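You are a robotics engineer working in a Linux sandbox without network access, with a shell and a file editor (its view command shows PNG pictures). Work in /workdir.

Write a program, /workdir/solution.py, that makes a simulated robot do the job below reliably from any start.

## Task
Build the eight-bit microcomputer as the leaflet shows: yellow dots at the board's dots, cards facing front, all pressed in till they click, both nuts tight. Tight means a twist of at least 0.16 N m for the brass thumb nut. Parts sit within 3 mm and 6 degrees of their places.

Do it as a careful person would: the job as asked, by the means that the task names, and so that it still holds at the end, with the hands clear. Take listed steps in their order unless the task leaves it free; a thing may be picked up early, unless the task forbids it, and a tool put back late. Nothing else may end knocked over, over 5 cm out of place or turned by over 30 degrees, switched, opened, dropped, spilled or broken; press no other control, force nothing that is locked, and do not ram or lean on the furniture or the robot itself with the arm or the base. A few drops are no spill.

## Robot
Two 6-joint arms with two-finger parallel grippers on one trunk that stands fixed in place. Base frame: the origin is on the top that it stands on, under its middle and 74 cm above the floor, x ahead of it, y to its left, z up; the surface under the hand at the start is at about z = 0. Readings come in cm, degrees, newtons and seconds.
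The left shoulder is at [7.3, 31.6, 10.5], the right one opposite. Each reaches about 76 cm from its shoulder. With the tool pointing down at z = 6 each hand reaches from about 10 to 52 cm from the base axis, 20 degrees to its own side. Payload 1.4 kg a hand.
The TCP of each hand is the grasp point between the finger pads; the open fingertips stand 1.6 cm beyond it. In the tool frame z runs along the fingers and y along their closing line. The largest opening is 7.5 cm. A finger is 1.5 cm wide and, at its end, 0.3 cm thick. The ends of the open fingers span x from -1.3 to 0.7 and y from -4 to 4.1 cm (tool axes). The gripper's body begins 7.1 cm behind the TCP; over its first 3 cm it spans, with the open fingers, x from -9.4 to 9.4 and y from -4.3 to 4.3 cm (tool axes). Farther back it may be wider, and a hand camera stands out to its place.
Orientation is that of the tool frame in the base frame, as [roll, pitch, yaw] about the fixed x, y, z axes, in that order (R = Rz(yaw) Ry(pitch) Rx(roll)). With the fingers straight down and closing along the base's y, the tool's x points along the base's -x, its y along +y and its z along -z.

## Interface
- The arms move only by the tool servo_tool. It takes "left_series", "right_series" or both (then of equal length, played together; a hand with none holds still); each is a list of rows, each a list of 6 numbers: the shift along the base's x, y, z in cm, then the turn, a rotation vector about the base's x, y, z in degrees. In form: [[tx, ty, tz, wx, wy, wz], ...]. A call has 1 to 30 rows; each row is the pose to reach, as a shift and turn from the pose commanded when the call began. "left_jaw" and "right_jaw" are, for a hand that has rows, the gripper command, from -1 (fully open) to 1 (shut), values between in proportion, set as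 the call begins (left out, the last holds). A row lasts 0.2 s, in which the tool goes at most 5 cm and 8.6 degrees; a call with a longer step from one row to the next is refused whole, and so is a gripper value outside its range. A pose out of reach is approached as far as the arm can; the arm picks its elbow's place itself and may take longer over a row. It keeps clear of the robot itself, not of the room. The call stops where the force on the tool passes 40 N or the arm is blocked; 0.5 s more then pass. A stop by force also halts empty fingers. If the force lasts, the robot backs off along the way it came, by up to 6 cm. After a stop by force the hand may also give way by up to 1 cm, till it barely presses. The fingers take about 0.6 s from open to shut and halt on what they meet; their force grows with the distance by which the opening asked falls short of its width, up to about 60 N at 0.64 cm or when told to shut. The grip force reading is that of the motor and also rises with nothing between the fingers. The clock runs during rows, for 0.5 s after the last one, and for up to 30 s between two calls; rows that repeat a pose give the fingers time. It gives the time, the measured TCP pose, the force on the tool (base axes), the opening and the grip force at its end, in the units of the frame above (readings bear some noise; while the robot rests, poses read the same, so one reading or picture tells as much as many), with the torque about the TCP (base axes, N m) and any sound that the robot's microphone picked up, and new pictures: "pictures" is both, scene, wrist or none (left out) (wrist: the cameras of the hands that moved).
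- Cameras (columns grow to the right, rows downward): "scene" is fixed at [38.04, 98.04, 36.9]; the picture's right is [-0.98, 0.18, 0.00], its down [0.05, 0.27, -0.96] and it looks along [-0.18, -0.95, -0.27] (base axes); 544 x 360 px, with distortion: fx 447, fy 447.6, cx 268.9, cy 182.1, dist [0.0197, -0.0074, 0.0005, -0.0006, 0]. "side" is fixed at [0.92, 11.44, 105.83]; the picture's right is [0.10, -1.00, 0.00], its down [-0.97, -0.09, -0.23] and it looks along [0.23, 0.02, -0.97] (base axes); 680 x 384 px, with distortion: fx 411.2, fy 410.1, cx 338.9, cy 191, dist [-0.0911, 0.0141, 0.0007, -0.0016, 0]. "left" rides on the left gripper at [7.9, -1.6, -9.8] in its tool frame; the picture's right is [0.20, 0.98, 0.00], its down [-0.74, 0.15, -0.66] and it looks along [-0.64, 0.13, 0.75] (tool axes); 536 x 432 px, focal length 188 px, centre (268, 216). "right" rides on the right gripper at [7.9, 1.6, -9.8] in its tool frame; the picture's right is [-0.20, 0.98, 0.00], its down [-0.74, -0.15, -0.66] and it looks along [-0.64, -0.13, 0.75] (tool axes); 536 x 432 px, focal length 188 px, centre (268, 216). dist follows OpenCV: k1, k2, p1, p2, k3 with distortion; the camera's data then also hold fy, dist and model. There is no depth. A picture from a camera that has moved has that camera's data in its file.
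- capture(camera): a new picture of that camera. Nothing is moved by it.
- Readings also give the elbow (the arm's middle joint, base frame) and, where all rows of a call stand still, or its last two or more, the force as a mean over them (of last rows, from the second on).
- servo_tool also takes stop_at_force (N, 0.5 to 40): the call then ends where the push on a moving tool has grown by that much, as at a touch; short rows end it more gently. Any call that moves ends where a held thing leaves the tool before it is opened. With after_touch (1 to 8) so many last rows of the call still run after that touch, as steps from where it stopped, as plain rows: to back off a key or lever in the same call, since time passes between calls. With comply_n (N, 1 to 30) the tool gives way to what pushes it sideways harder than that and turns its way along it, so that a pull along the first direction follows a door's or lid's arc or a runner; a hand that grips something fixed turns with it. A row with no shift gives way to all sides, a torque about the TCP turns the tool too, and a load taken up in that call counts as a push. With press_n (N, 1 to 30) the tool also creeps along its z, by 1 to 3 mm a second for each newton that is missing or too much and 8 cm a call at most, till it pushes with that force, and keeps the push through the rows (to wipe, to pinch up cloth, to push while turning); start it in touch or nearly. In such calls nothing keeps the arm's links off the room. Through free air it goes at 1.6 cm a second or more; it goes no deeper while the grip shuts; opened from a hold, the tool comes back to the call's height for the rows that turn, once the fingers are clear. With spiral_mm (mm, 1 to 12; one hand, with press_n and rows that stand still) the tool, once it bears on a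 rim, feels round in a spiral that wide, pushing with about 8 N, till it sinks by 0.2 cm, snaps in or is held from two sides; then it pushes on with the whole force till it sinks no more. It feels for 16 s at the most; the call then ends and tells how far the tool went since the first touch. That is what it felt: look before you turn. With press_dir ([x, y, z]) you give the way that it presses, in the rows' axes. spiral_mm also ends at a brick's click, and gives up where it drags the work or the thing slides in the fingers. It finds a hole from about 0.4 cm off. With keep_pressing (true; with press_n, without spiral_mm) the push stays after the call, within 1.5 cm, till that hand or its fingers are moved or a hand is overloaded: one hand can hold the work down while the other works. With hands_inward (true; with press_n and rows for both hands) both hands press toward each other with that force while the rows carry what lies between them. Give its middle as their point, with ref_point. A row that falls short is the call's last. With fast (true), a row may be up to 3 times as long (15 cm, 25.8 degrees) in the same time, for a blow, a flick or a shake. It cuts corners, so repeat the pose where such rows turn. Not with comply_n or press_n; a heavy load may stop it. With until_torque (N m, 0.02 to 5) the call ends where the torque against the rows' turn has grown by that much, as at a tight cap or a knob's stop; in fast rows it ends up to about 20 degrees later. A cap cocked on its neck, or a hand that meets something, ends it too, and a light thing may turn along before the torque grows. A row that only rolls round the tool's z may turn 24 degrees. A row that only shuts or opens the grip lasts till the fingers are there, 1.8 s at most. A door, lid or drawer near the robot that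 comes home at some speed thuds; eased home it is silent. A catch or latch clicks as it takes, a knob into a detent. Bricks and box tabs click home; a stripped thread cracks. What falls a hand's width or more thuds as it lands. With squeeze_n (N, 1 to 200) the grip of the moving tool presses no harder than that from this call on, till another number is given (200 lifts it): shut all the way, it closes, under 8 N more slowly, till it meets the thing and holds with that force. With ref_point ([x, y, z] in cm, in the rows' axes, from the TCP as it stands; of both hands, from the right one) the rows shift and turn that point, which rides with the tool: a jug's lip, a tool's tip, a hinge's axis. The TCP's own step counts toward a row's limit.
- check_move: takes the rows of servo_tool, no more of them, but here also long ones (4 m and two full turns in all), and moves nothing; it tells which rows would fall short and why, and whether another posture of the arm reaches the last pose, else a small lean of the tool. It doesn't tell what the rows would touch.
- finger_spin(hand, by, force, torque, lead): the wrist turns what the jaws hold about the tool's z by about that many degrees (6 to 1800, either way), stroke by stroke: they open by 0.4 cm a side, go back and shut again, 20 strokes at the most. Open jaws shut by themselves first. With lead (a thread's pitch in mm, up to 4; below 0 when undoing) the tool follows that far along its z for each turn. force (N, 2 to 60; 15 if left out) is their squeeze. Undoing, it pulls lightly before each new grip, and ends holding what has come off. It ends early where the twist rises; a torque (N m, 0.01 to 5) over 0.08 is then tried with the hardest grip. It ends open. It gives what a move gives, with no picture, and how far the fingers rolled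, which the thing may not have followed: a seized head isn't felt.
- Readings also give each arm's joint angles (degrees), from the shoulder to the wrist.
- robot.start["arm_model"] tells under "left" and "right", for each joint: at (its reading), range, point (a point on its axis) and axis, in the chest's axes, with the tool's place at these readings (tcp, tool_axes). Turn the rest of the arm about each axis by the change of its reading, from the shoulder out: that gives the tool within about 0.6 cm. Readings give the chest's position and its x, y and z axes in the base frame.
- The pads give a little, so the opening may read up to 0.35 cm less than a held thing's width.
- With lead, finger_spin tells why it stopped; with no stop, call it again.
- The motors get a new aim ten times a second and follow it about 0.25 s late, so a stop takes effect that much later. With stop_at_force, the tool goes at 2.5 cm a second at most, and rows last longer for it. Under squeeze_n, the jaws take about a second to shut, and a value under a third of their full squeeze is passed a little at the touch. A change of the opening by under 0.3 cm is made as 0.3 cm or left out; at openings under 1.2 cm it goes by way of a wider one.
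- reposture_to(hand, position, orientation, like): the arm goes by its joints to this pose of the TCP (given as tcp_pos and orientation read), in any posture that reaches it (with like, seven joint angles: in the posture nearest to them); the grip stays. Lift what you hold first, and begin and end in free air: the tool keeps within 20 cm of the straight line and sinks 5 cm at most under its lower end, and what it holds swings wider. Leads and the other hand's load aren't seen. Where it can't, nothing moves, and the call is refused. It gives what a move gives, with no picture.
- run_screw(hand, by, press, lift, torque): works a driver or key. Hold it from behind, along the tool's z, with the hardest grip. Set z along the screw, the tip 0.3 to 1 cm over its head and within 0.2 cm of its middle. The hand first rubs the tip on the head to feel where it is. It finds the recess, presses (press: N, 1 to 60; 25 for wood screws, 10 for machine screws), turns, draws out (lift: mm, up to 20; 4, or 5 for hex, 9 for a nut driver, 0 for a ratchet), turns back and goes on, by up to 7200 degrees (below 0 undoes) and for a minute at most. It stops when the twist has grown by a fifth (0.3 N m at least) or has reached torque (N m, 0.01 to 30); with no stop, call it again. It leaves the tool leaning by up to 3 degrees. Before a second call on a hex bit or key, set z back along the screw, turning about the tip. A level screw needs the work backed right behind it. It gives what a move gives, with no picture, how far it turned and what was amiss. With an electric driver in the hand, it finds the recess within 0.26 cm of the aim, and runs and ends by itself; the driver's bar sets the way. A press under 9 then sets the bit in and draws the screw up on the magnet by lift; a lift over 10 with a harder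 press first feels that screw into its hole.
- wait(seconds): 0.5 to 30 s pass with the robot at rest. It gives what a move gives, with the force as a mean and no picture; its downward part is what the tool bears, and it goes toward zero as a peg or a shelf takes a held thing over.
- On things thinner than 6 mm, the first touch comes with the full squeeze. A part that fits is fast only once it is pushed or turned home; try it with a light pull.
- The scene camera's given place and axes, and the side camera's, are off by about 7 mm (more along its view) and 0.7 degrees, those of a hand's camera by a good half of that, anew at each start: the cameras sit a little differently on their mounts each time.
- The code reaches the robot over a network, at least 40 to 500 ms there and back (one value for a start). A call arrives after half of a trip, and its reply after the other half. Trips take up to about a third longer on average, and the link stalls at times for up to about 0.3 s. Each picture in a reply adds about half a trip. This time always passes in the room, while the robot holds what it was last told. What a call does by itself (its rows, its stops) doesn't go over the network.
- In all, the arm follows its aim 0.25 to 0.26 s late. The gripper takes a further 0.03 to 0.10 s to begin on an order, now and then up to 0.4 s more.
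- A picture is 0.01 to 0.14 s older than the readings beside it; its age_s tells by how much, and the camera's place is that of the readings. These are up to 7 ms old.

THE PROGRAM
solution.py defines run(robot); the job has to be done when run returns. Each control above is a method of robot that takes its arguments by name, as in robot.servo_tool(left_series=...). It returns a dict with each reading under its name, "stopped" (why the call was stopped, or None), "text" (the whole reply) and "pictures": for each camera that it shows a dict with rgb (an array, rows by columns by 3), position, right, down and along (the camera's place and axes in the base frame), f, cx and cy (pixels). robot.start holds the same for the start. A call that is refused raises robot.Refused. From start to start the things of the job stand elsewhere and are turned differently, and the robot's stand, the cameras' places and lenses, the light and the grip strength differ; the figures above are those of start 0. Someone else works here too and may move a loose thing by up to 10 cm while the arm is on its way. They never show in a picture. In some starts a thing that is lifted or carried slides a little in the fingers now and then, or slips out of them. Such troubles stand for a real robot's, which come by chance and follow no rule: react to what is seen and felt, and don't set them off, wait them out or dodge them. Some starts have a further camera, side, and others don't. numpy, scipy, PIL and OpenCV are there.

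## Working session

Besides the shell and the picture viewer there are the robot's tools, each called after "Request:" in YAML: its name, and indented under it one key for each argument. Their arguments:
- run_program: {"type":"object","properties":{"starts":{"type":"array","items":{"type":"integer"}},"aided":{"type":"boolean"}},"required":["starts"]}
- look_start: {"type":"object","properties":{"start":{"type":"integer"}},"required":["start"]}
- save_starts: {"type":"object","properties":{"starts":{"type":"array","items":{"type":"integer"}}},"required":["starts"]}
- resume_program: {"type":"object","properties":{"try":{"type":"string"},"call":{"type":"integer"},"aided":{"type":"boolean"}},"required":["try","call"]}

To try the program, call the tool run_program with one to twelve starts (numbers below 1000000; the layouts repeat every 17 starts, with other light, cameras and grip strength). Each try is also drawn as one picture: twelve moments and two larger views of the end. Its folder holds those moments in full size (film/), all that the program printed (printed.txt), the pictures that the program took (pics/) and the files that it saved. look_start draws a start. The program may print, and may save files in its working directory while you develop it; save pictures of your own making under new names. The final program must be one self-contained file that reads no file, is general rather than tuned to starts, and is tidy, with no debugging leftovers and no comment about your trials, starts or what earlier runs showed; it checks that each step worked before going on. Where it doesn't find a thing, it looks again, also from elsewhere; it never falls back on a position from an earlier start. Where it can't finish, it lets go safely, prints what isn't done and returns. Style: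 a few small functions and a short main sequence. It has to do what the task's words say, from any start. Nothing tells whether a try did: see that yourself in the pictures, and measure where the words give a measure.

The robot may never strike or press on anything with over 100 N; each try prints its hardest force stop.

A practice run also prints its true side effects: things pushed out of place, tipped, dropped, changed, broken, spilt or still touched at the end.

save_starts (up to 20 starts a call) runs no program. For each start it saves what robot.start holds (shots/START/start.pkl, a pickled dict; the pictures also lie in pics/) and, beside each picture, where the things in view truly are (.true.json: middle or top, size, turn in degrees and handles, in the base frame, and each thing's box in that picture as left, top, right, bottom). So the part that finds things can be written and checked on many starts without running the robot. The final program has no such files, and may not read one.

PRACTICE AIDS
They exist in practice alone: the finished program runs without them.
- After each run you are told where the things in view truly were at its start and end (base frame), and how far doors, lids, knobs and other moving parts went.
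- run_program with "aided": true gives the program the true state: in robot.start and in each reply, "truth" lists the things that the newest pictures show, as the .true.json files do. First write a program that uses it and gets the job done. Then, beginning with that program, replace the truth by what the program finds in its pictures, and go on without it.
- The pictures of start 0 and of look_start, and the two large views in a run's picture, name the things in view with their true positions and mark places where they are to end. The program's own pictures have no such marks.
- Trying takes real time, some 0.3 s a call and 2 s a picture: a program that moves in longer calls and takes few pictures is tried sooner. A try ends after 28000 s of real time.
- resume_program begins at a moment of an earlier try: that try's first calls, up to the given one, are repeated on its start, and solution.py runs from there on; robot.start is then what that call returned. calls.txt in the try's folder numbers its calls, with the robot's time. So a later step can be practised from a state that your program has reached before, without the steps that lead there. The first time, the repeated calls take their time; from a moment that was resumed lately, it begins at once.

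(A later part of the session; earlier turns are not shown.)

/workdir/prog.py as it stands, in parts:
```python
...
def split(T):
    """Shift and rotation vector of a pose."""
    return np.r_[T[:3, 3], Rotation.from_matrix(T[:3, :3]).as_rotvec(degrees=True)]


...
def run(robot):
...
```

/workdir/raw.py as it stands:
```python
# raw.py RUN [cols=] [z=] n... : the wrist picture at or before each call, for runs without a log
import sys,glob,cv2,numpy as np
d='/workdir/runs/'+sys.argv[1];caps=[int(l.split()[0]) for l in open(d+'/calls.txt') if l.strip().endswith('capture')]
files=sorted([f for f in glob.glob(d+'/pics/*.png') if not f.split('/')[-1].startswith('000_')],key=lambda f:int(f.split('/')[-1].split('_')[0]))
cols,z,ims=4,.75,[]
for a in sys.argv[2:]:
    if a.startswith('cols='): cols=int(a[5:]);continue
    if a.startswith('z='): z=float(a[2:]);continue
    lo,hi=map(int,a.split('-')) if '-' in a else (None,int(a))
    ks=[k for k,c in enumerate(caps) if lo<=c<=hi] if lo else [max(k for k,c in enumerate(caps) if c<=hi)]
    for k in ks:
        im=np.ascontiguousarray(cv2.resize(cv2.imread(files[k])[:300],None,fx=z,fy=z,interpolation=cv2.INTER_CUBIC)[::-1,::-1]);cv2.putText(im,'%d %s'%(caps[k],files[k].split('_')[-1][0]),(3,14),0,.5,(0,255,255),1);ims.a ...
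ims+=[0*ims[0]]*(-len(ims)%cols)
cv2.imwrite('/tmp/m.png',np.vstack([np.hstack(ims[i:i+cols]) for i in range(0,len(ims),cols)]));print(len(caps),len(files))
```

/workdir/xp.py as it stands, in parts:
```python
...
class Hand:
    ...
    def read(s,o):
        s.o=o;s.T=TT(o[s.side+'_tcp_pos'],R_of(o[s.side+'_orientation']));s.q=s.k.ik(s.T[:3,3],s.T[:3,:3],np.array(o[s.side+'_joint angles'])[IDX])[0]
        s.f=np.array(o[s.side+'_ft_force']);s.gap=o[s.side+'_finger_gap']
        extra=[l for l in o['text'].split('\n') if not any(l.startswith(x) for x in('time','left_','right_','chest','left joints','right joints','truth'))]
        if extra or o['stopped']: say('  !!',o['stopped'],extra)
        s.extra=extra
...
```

View /tmp/m.png

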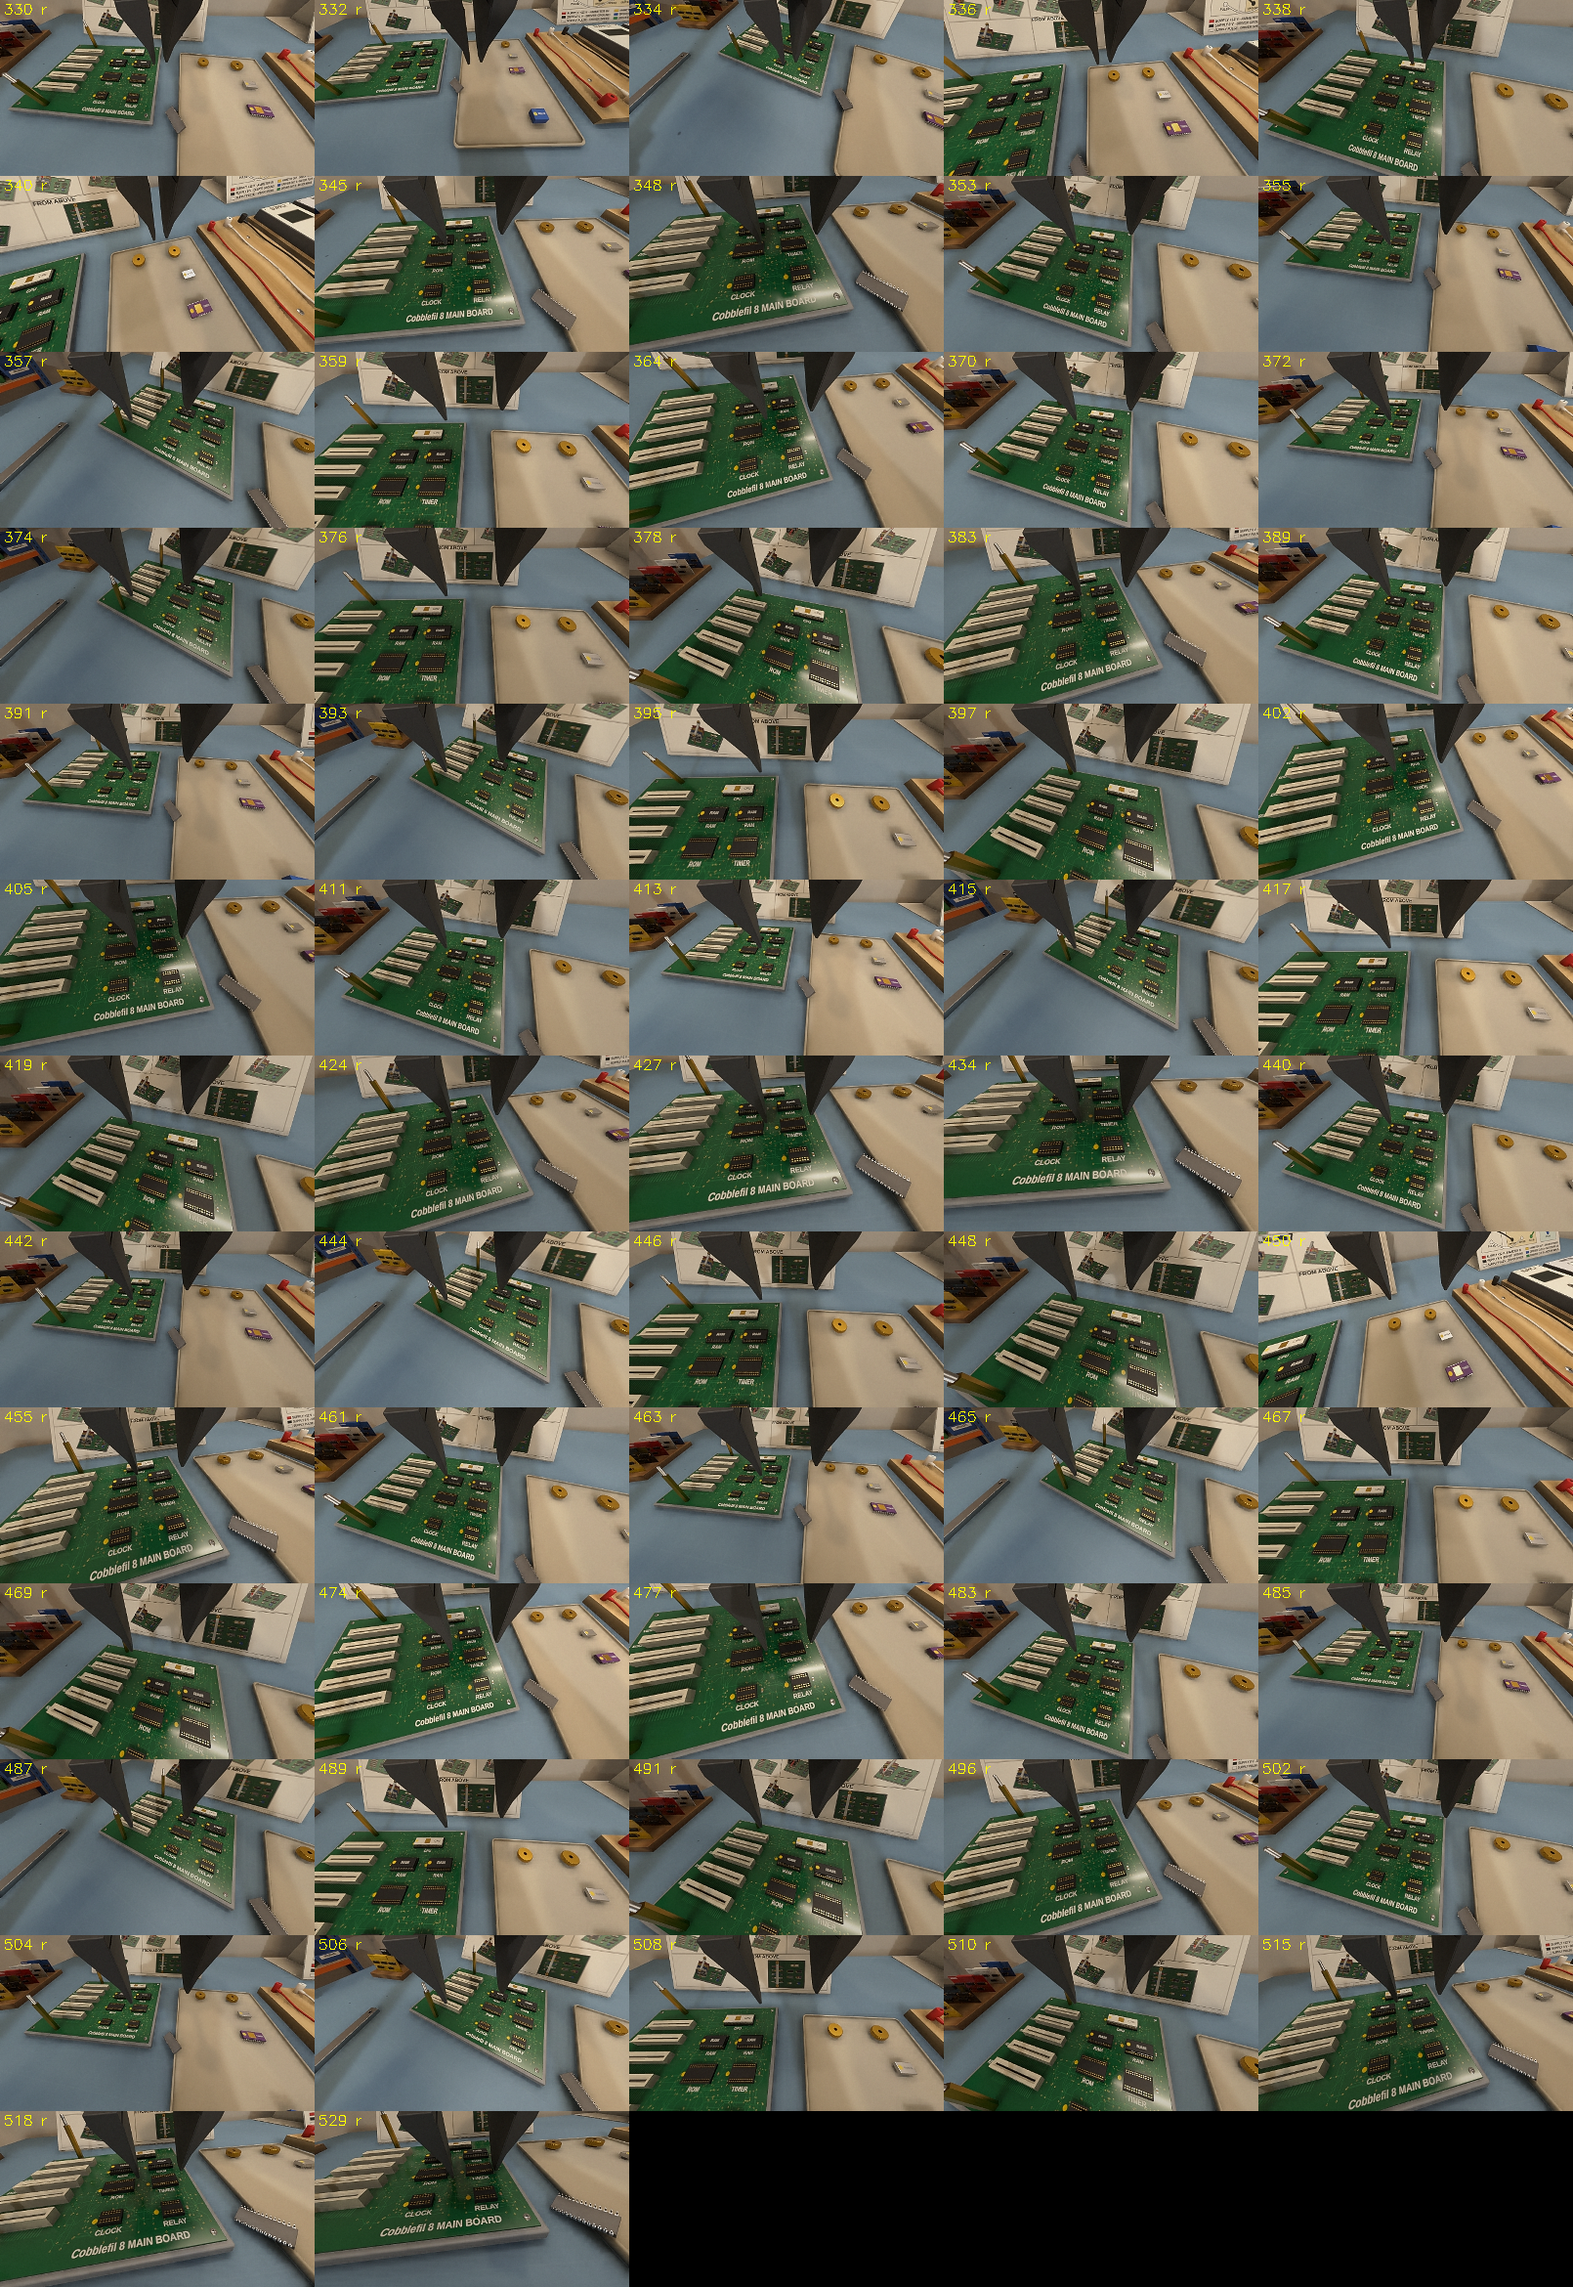

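```bash
cd /workdir; cat > /tmp/meas.py <<'E'
import numpy as np
ends={272:"38.1 14.7 -89|38.1 20.9|44.4 9.0|40.5 6.0|40.4 11.7|36.4 11.7|36.5 5.9|32.2 11.6|32.3 5.8|43.2 21.0|40.6 21.0|38.0 20.9|35.4 20.8|32.8 20.8|46.2 21.1|29.8 20.8",
274:"34.7 16.2 -90|34.7 22.4|40.9 10.4|36.9 13.2|36.9 7.4|32.9 13.2|32.9 7.4|28.7 13.2|28.7 7.4|39.9 22.4|37.3 22.4|34.7 22.4|32.1 22.4|29.5 22.4|26.5 22.4|42.9 22.4",
276:"30.0 17.9 -83|29.3 24.0|36.8 12.9|32.5 15.1|33.2 9.4|28.6 14.7|29.3 8.9|24.4 14.2|25.1 8.4|34.4 24.6|31.8 24.3|29.2 24.0|26.6 23.7|24.1 23.4|21.1 23.0|37.4 25.0",
277:"23.1 14.2 -88|22.9 20.4|29.5 8.6|25.4 11.3|25.6 5.5|21.4 11.1|21.6 5.3|17.2 11.0|17.4 5.2|28.0 20.6|25.4 20.5|22.8 20.4|20.2 20.3|17.6 20.2|31.0 20.7|14.6 20.1",
278:"25.4 15.8 180|31.6 15.8|19.6 9.5|22.4 13.5|16.6 13.5|22.4 17.5|16.6 17.5|22.4 21.7|16.6 21.7|31.6 10.6|31.6 13.2|31.6 15.8|31.6 18.4|31.6 21.0|31.6 7.6|31.6 24.0",
279:"31.1 21.6 14|25.1 20.1|35.3 29.0|39.1 25.9|33.5 24.5|34.5 20.6|40.1 22.0|35.5 16.5|41.1 17.9|23.9 25.1|24.5 22.6|25.1 20.1|25.8 17.6|26.4 15.1|27.1 12.2|23.1 28.1",
281:"32.3 -4.1 -89|32.1 2.2|38.7 -9.7|34.6 -7.0|34.7 -12.8|30.6 -7.1|30.7 -12.9|26.4 -7.2|26.5 -13.0|37.4 2.2|34.8 2.2|32.2 2.1|29.6 2.0|27.0 2.0|40.4 2.3|24.0 1.9",
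282:"34.4 15.1 -87|34.2 21.3|40.9 9.7|37.1 6.4|36.8 12.2|32.8 12.0|33.1 6.2|28.6 11.8|28.9 6.0|39.3 21.6|36.7 21.5|34.1 21.3|31.5 21.2|28.9 21.0|42.3 21.7|25.9 20.9",
283:"34.0 25.0 -152|39.4 27.9|31.7 16.9|32.4 21.7|27.2 19.0|30.5 25.3|25.4 22.6|28.6 29.0|23.4 26.3|41.9 23.3|40.7 25.6|39.5 27.9|38.3 30.2|37.1 32.5|35.7 35.2|43.3 20.6",
287:"29.7 13.0 -20|23.8 15.1|37.3 16.9|38.8 12.1|33.3 14.1|31.9 10.3|37.4 8.4|30.5 6.4|36.0 4.4|25.6 20.0|24.8 17.6|23.9 15.1|23.0 12.7|22.1 10.2|26.7 22.9|21.1 7.4",
288:"23.1 -5.8 -9|17.0 -4.9|29.7 -0.6|32.1 -5.0|26.4 -4.1|25.8 -8.1|31.5 -8.9|25.2 -12.2|30.9 -13.1|17.8 0.2|17.4 -2.4|17.0 -4.9|16.6 -7.5|16.2 -10.1|15.7 -13.0|18.2 3.2"}
S=[[(-6.2,0)],[(5.8,6.2)],[(3,2.2),(8.8,2.2)],[(3,2.2),(8.8,2.2)],[(3,-1.8)],[(8.8,-1.8)],[(3,-6)],[(8.8,-6)]]+[[(-6.2,y)] for y in(5.2,2.6,0,-2.6,-5.2)]+[[(-6.2,8.2),(-6.2,-8.2)]]*2
for k,s in ends.items():
    b,*p=[np.array(x.split(),float) for x in s.split('|')];a=np.radians(b[2]);R=np.array([[np.cos(a),-np.sin(a)],[np.sin(a),np.cos(a)]])
    print(k,'worst %.2f cm'%max(min(np.linalg.norm(R.T@(q-b[:2])-t) for t in T) for q,T in zip(p,S)))
E
python /tmp/meas.py; for d in runs/049_start*; do echo "$d: $(grep reposture $d/calls.txt | awk '{printf "%s ", $1}') / $(wc -l < $d/calls.txt)"; done
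python - <<'E'
import cv2,glob,numpy as np
ims=[]
for d in sorted(glob.glob('/workdir/runs/049_start*')):
    f=sorted(glob.glob(d+'/film/*.png'))[-1];im=cv2.imread(f);im=cv2.resize(im,(480,318));cv2.putText(im,d[-3:],(4,18),0,.6,(0,255,255),2);ims.append(im)
cv2.imwrite('/tmp/e.png',np.vstack([np.hstack(ims[i:i+4]) for i in range(0,12,4)]))
E
```

```text
272 worst 0.11 cm
274 worst 0.00 cm
276 worst 0.10 cm
277 worst 0.09 cm
278 worst 0.10 cm
279 worst 0.09 cm
281 worst 0.14 cm
282 worst 0.12 cm
283 worst 0.14 cm
287 worst 0.11 cm
288 worst 0.14 cm
runs/049_start272: 1 3 133 134 1373 1387 1402 1645 1660 1665 1667  / 1669
runs/049_start274: 1 3 226 227 336 337 845 847 1463 1476 1773 1788 1793 1795  / 1797
runs/049_start276: 1 3 685 687 1289 1303 1587 1602 1607 1609  / 1611
runs/049_start277: 1 3 667 669 1417 1431 1746 1761 1766 1768  / 1770
runs/049_start278: 1 3 1374 1509 1528 1540 1542 1801 1815 1820 1821  / 1823
runs/049_start279: 1 3 321 322 1488 1549 1867 1883 1888 1889  / 1891
runs/049_start281: 1 3 1088 1090 1525 1542 1869 1884 1889 1891  / 1893
runs/049_start282: 1 3 1439 1456 1642 1707 1769 1783 1788 1790  / 1792
runs/049_start283: 1 3 1304 1320 1580 1594 1599 1600  / 1602
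runs/049_start285: 1 3 325 328 349 351 365 368 384 387 406 409 435 438 456 459 478 481 497 500 530 533  / 535
runs/049_start287: 1 3 482 483 1506 1602 1616 1899 1913 1918 1920  / 1922
runs/049_start288: 1 3 1442 1461 1718 1733 1737 1740  / 1744
```

View /tmp/e.png

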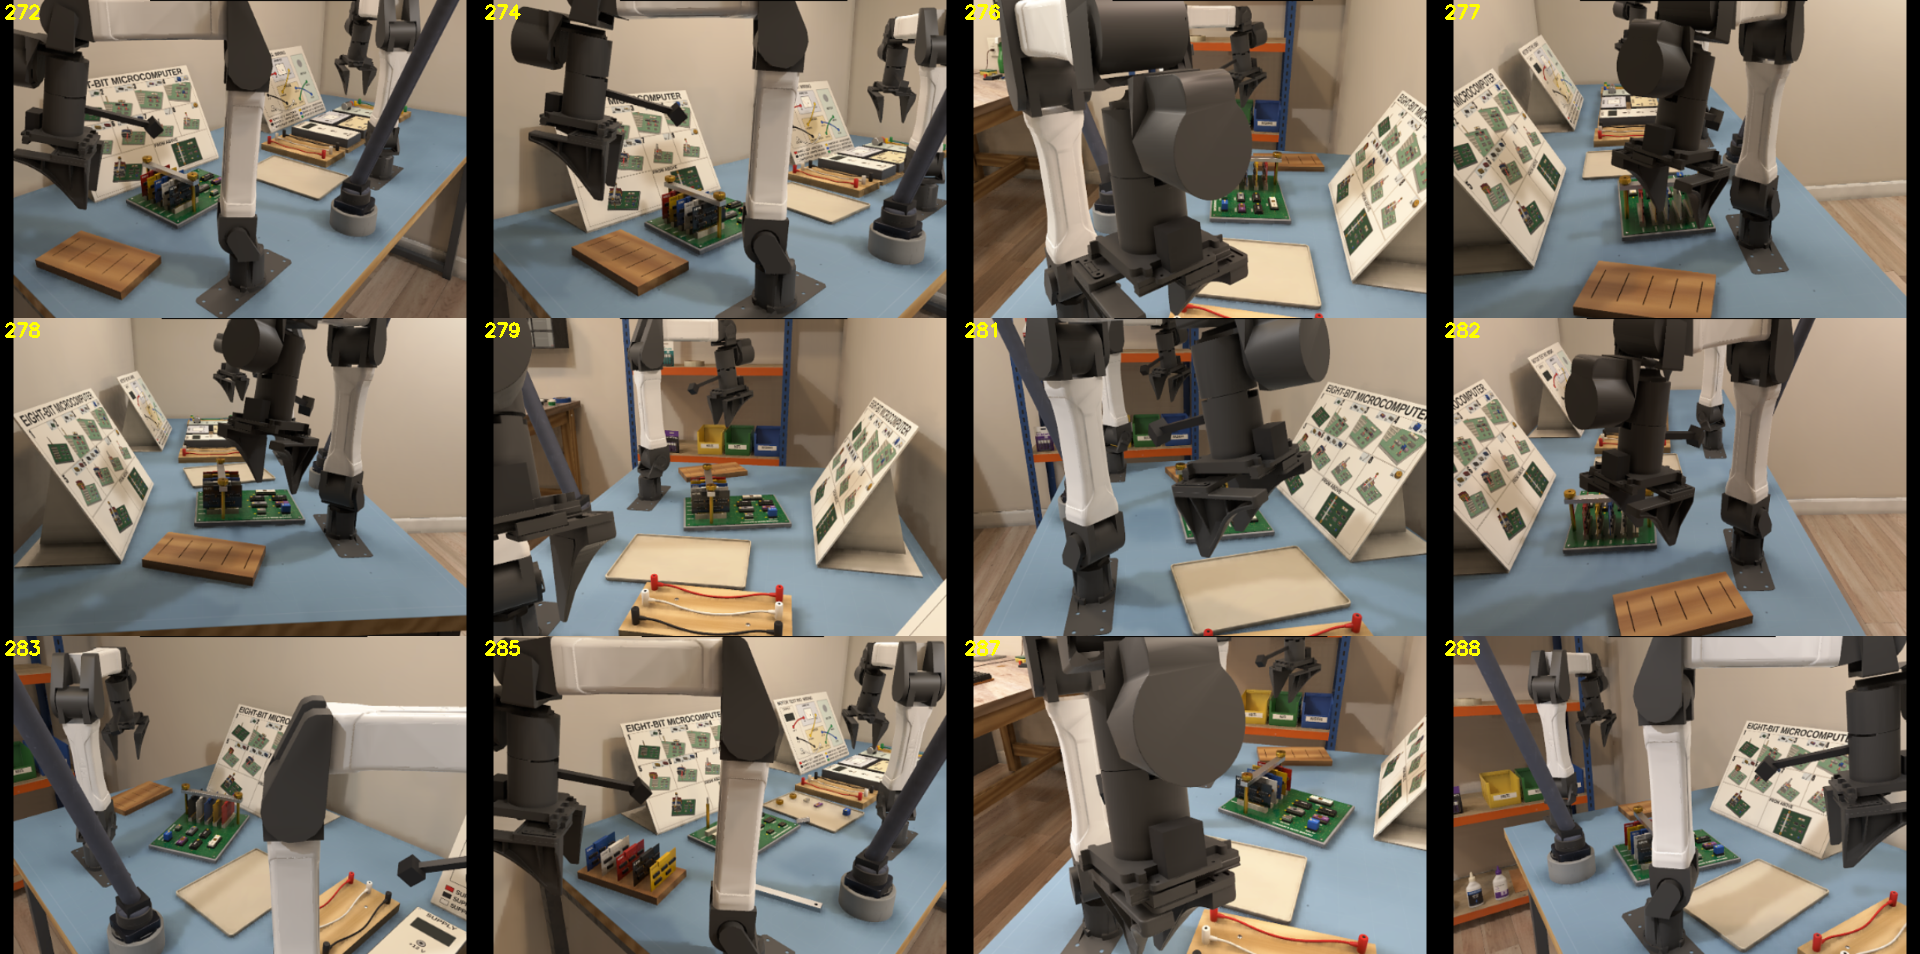

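```bash
cd /workdir; cat > /tmp/inc.py <<'E'
import subprocess,cv2,numpy as np
rows=[]
for s,n in[(272,133),(274,226),(274,336),(274,845),(276,685),(277,667),(278,1540),(279,321),(281,1088),(287,482)]:
    caps=[int(l.split()[0]) for l in open('runs/049_start%d/calls.txt'%s) if l.strip().endswith('capture')]
    sel=[c for c in caps if c<n][-2:]+[c for c in caps if c>n][:3]
    subprocess.run(['python','raw.py','049_start%d'%s,'cols=5','z=0.65',*map(str,sel)],capture_output=True)
    im=cv2.imread('/tmp/m.png');cv2.putText(im,'%d @%d'%(s,n),(3,40),0,.7,(0,0,255),2);rows.append(im)
    L=open('runs/049_start%d/calls.txt'%s).read().split('\n');print(s,n,' '.join(l.split()[3][:2] for l in L[n-18:n+2]))
cv2.imwrite('/tmp/i.png',np.vstack(rows))
E
python /tmp/inc.py
```

```text
272 133 se ca ch ch se se se se se se se ch ch se se ca se re re se
274 226 ch ch se ch se ca ch se ch se ch se ca se se se se re re se
274 336 ch ch se se ca se se se se se se ch ch se se ca se re re se
274 845 ch se ch se ch se ca ch ch se se ca se se se se se re se re
276 685 se ca ch ch se se ca se se se se se se se se se se re se re
277 667 ca ch se ch se ca ch ch se se ca se se se se se se re se re
278 1540 se se se se se re se se ch ch se se se se ca se se re se re
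279 321 se se se se se se ch ch ch ch se se se se se ca se re re se
281 1088 ch se ch ch se ch se ca ch se ca se se se se se se re se re
287 482 ca se ca ch se ch se ch ch se ch se ca se se se se re re se
```

View /tmp/i.png

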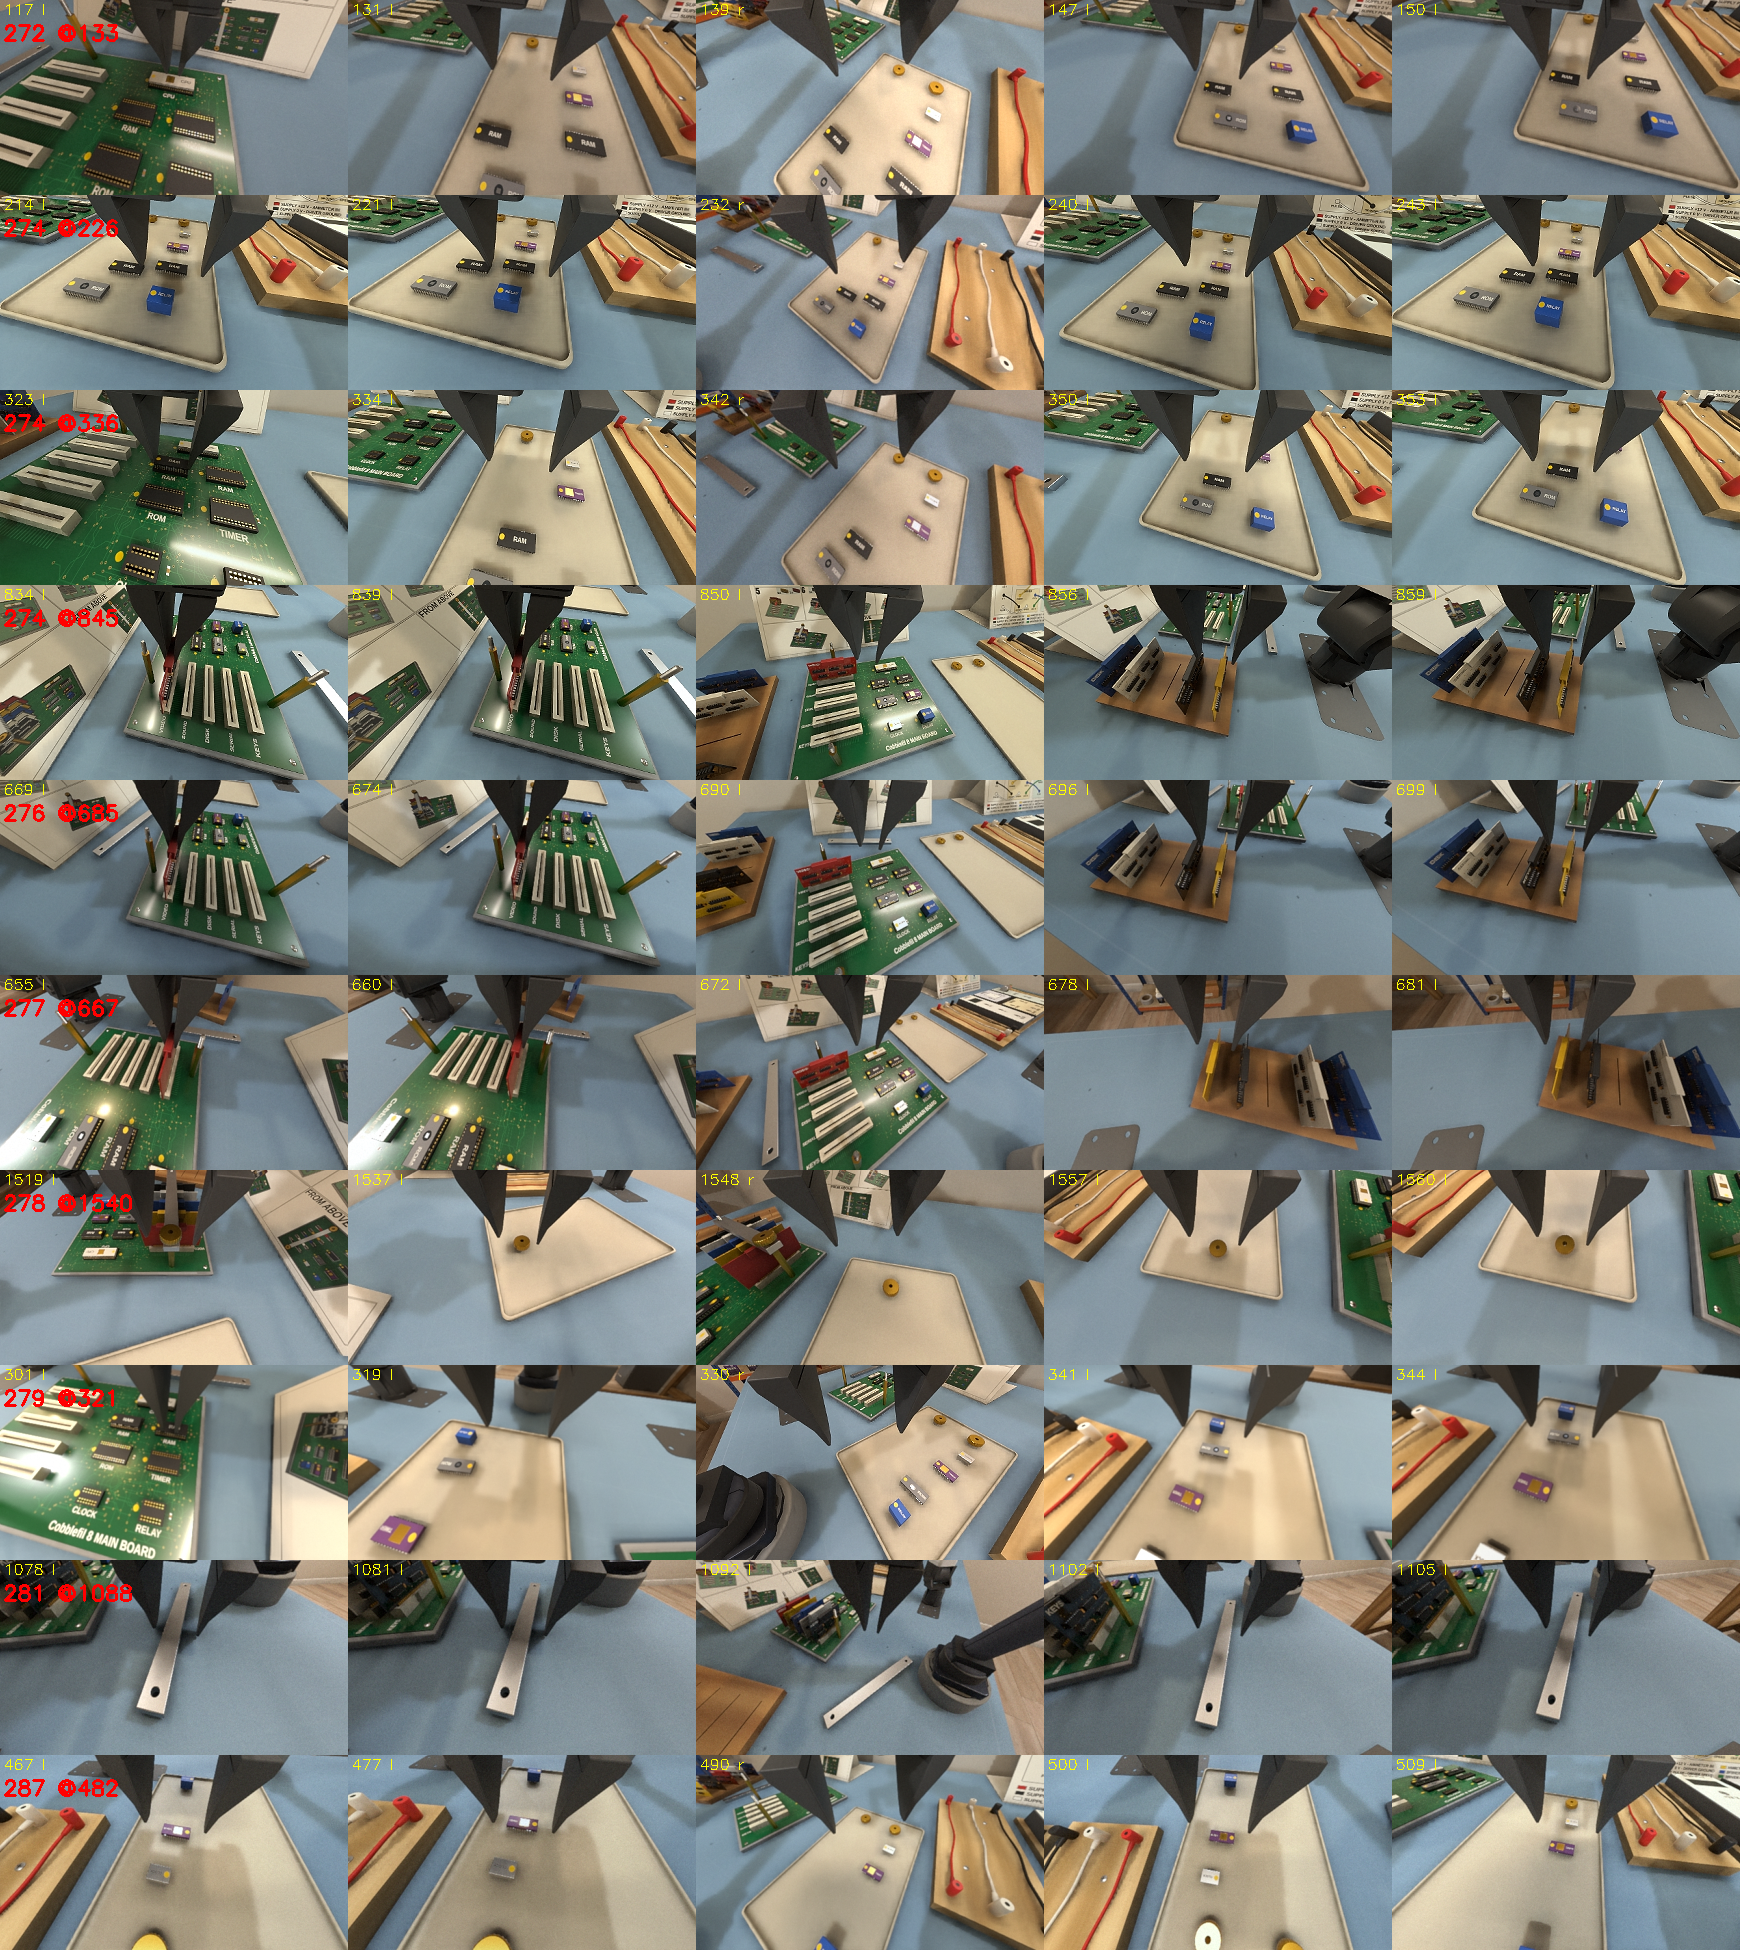

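```bash
cd /workdir; md5sum solution.py runs/049_start288/solution.py; grep -n "^import\|^from" solution.py; grep -n -i "open(\|pickle\|truth\|debug\|trial\|start [0-9]\|imread\|imwrite" solution.py; grep -n "#" solution.py | grep -v "# -----" | cut -c1-170
```

```text
dd639d2f35b9c24e1000f0fe12833ce8  solution.py
dd639d2f35b9c24e1000f0fe12833ce8  runs/049_start288/solution.py
7:import re
8:from collections import Counter, namedtuple
9:from contextlib import suppress
10:from copy import copy
11:from itertools import product
13:import cv2
14:import numpy as np
15:from numpy.linalg import inv, norm
16:from scipy.optimize import linear_sum_assignment
17:from scipy.spatial.transform import Rotation
112:SILVER = (155, 145, 137)  # mirrors the room, so it may look lighter or darker than what is beside it
290:# name, colour, the body's length, width and top; the socket's x, y, length, width and contact row
298:# name, colour, the slot's y
301:# How far the mouth of its seat lies above a part's place, how far it must sink under what light push to have entered,
302:# its play, and a spot beside the mouth (with its height) on which it can be set to learn how it sits in the hand.
306:# A tight nut's twist in N m, the least that it turns on its way down the stud, and one step of a stroke.
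354:        self.asides = [0, -0.4, 0.4]  # how far from its middle it is pressed, should it stick without a click
435:# How far a joint trails its command by friction, either way, and by weight; its stiffness in N cm a degree.
697:LEAFLET_X = 52  # the leaflet stands beyond this, leaning back
699:# The least quality of a stand's fit, the least worth of a part's, and the quality that is good enough to learn from.
712:        # A Kalman filter's state: ten errors of each arm, then x, y and yaw of each stand.
878:# A thing is plainly there if its fit has the first worth or, where a glare spoils its colours, the second with that quality.
1370:# Where a part is tried in turn, in units of its play: along the way it may slide in the pads, and along their closing line.
1441:        miss = land(bench, arm, pose(aside - drift) @ mouth, 0.3, 0.09, watch=part.kind != "bar")  # its holes blend with the studs
```

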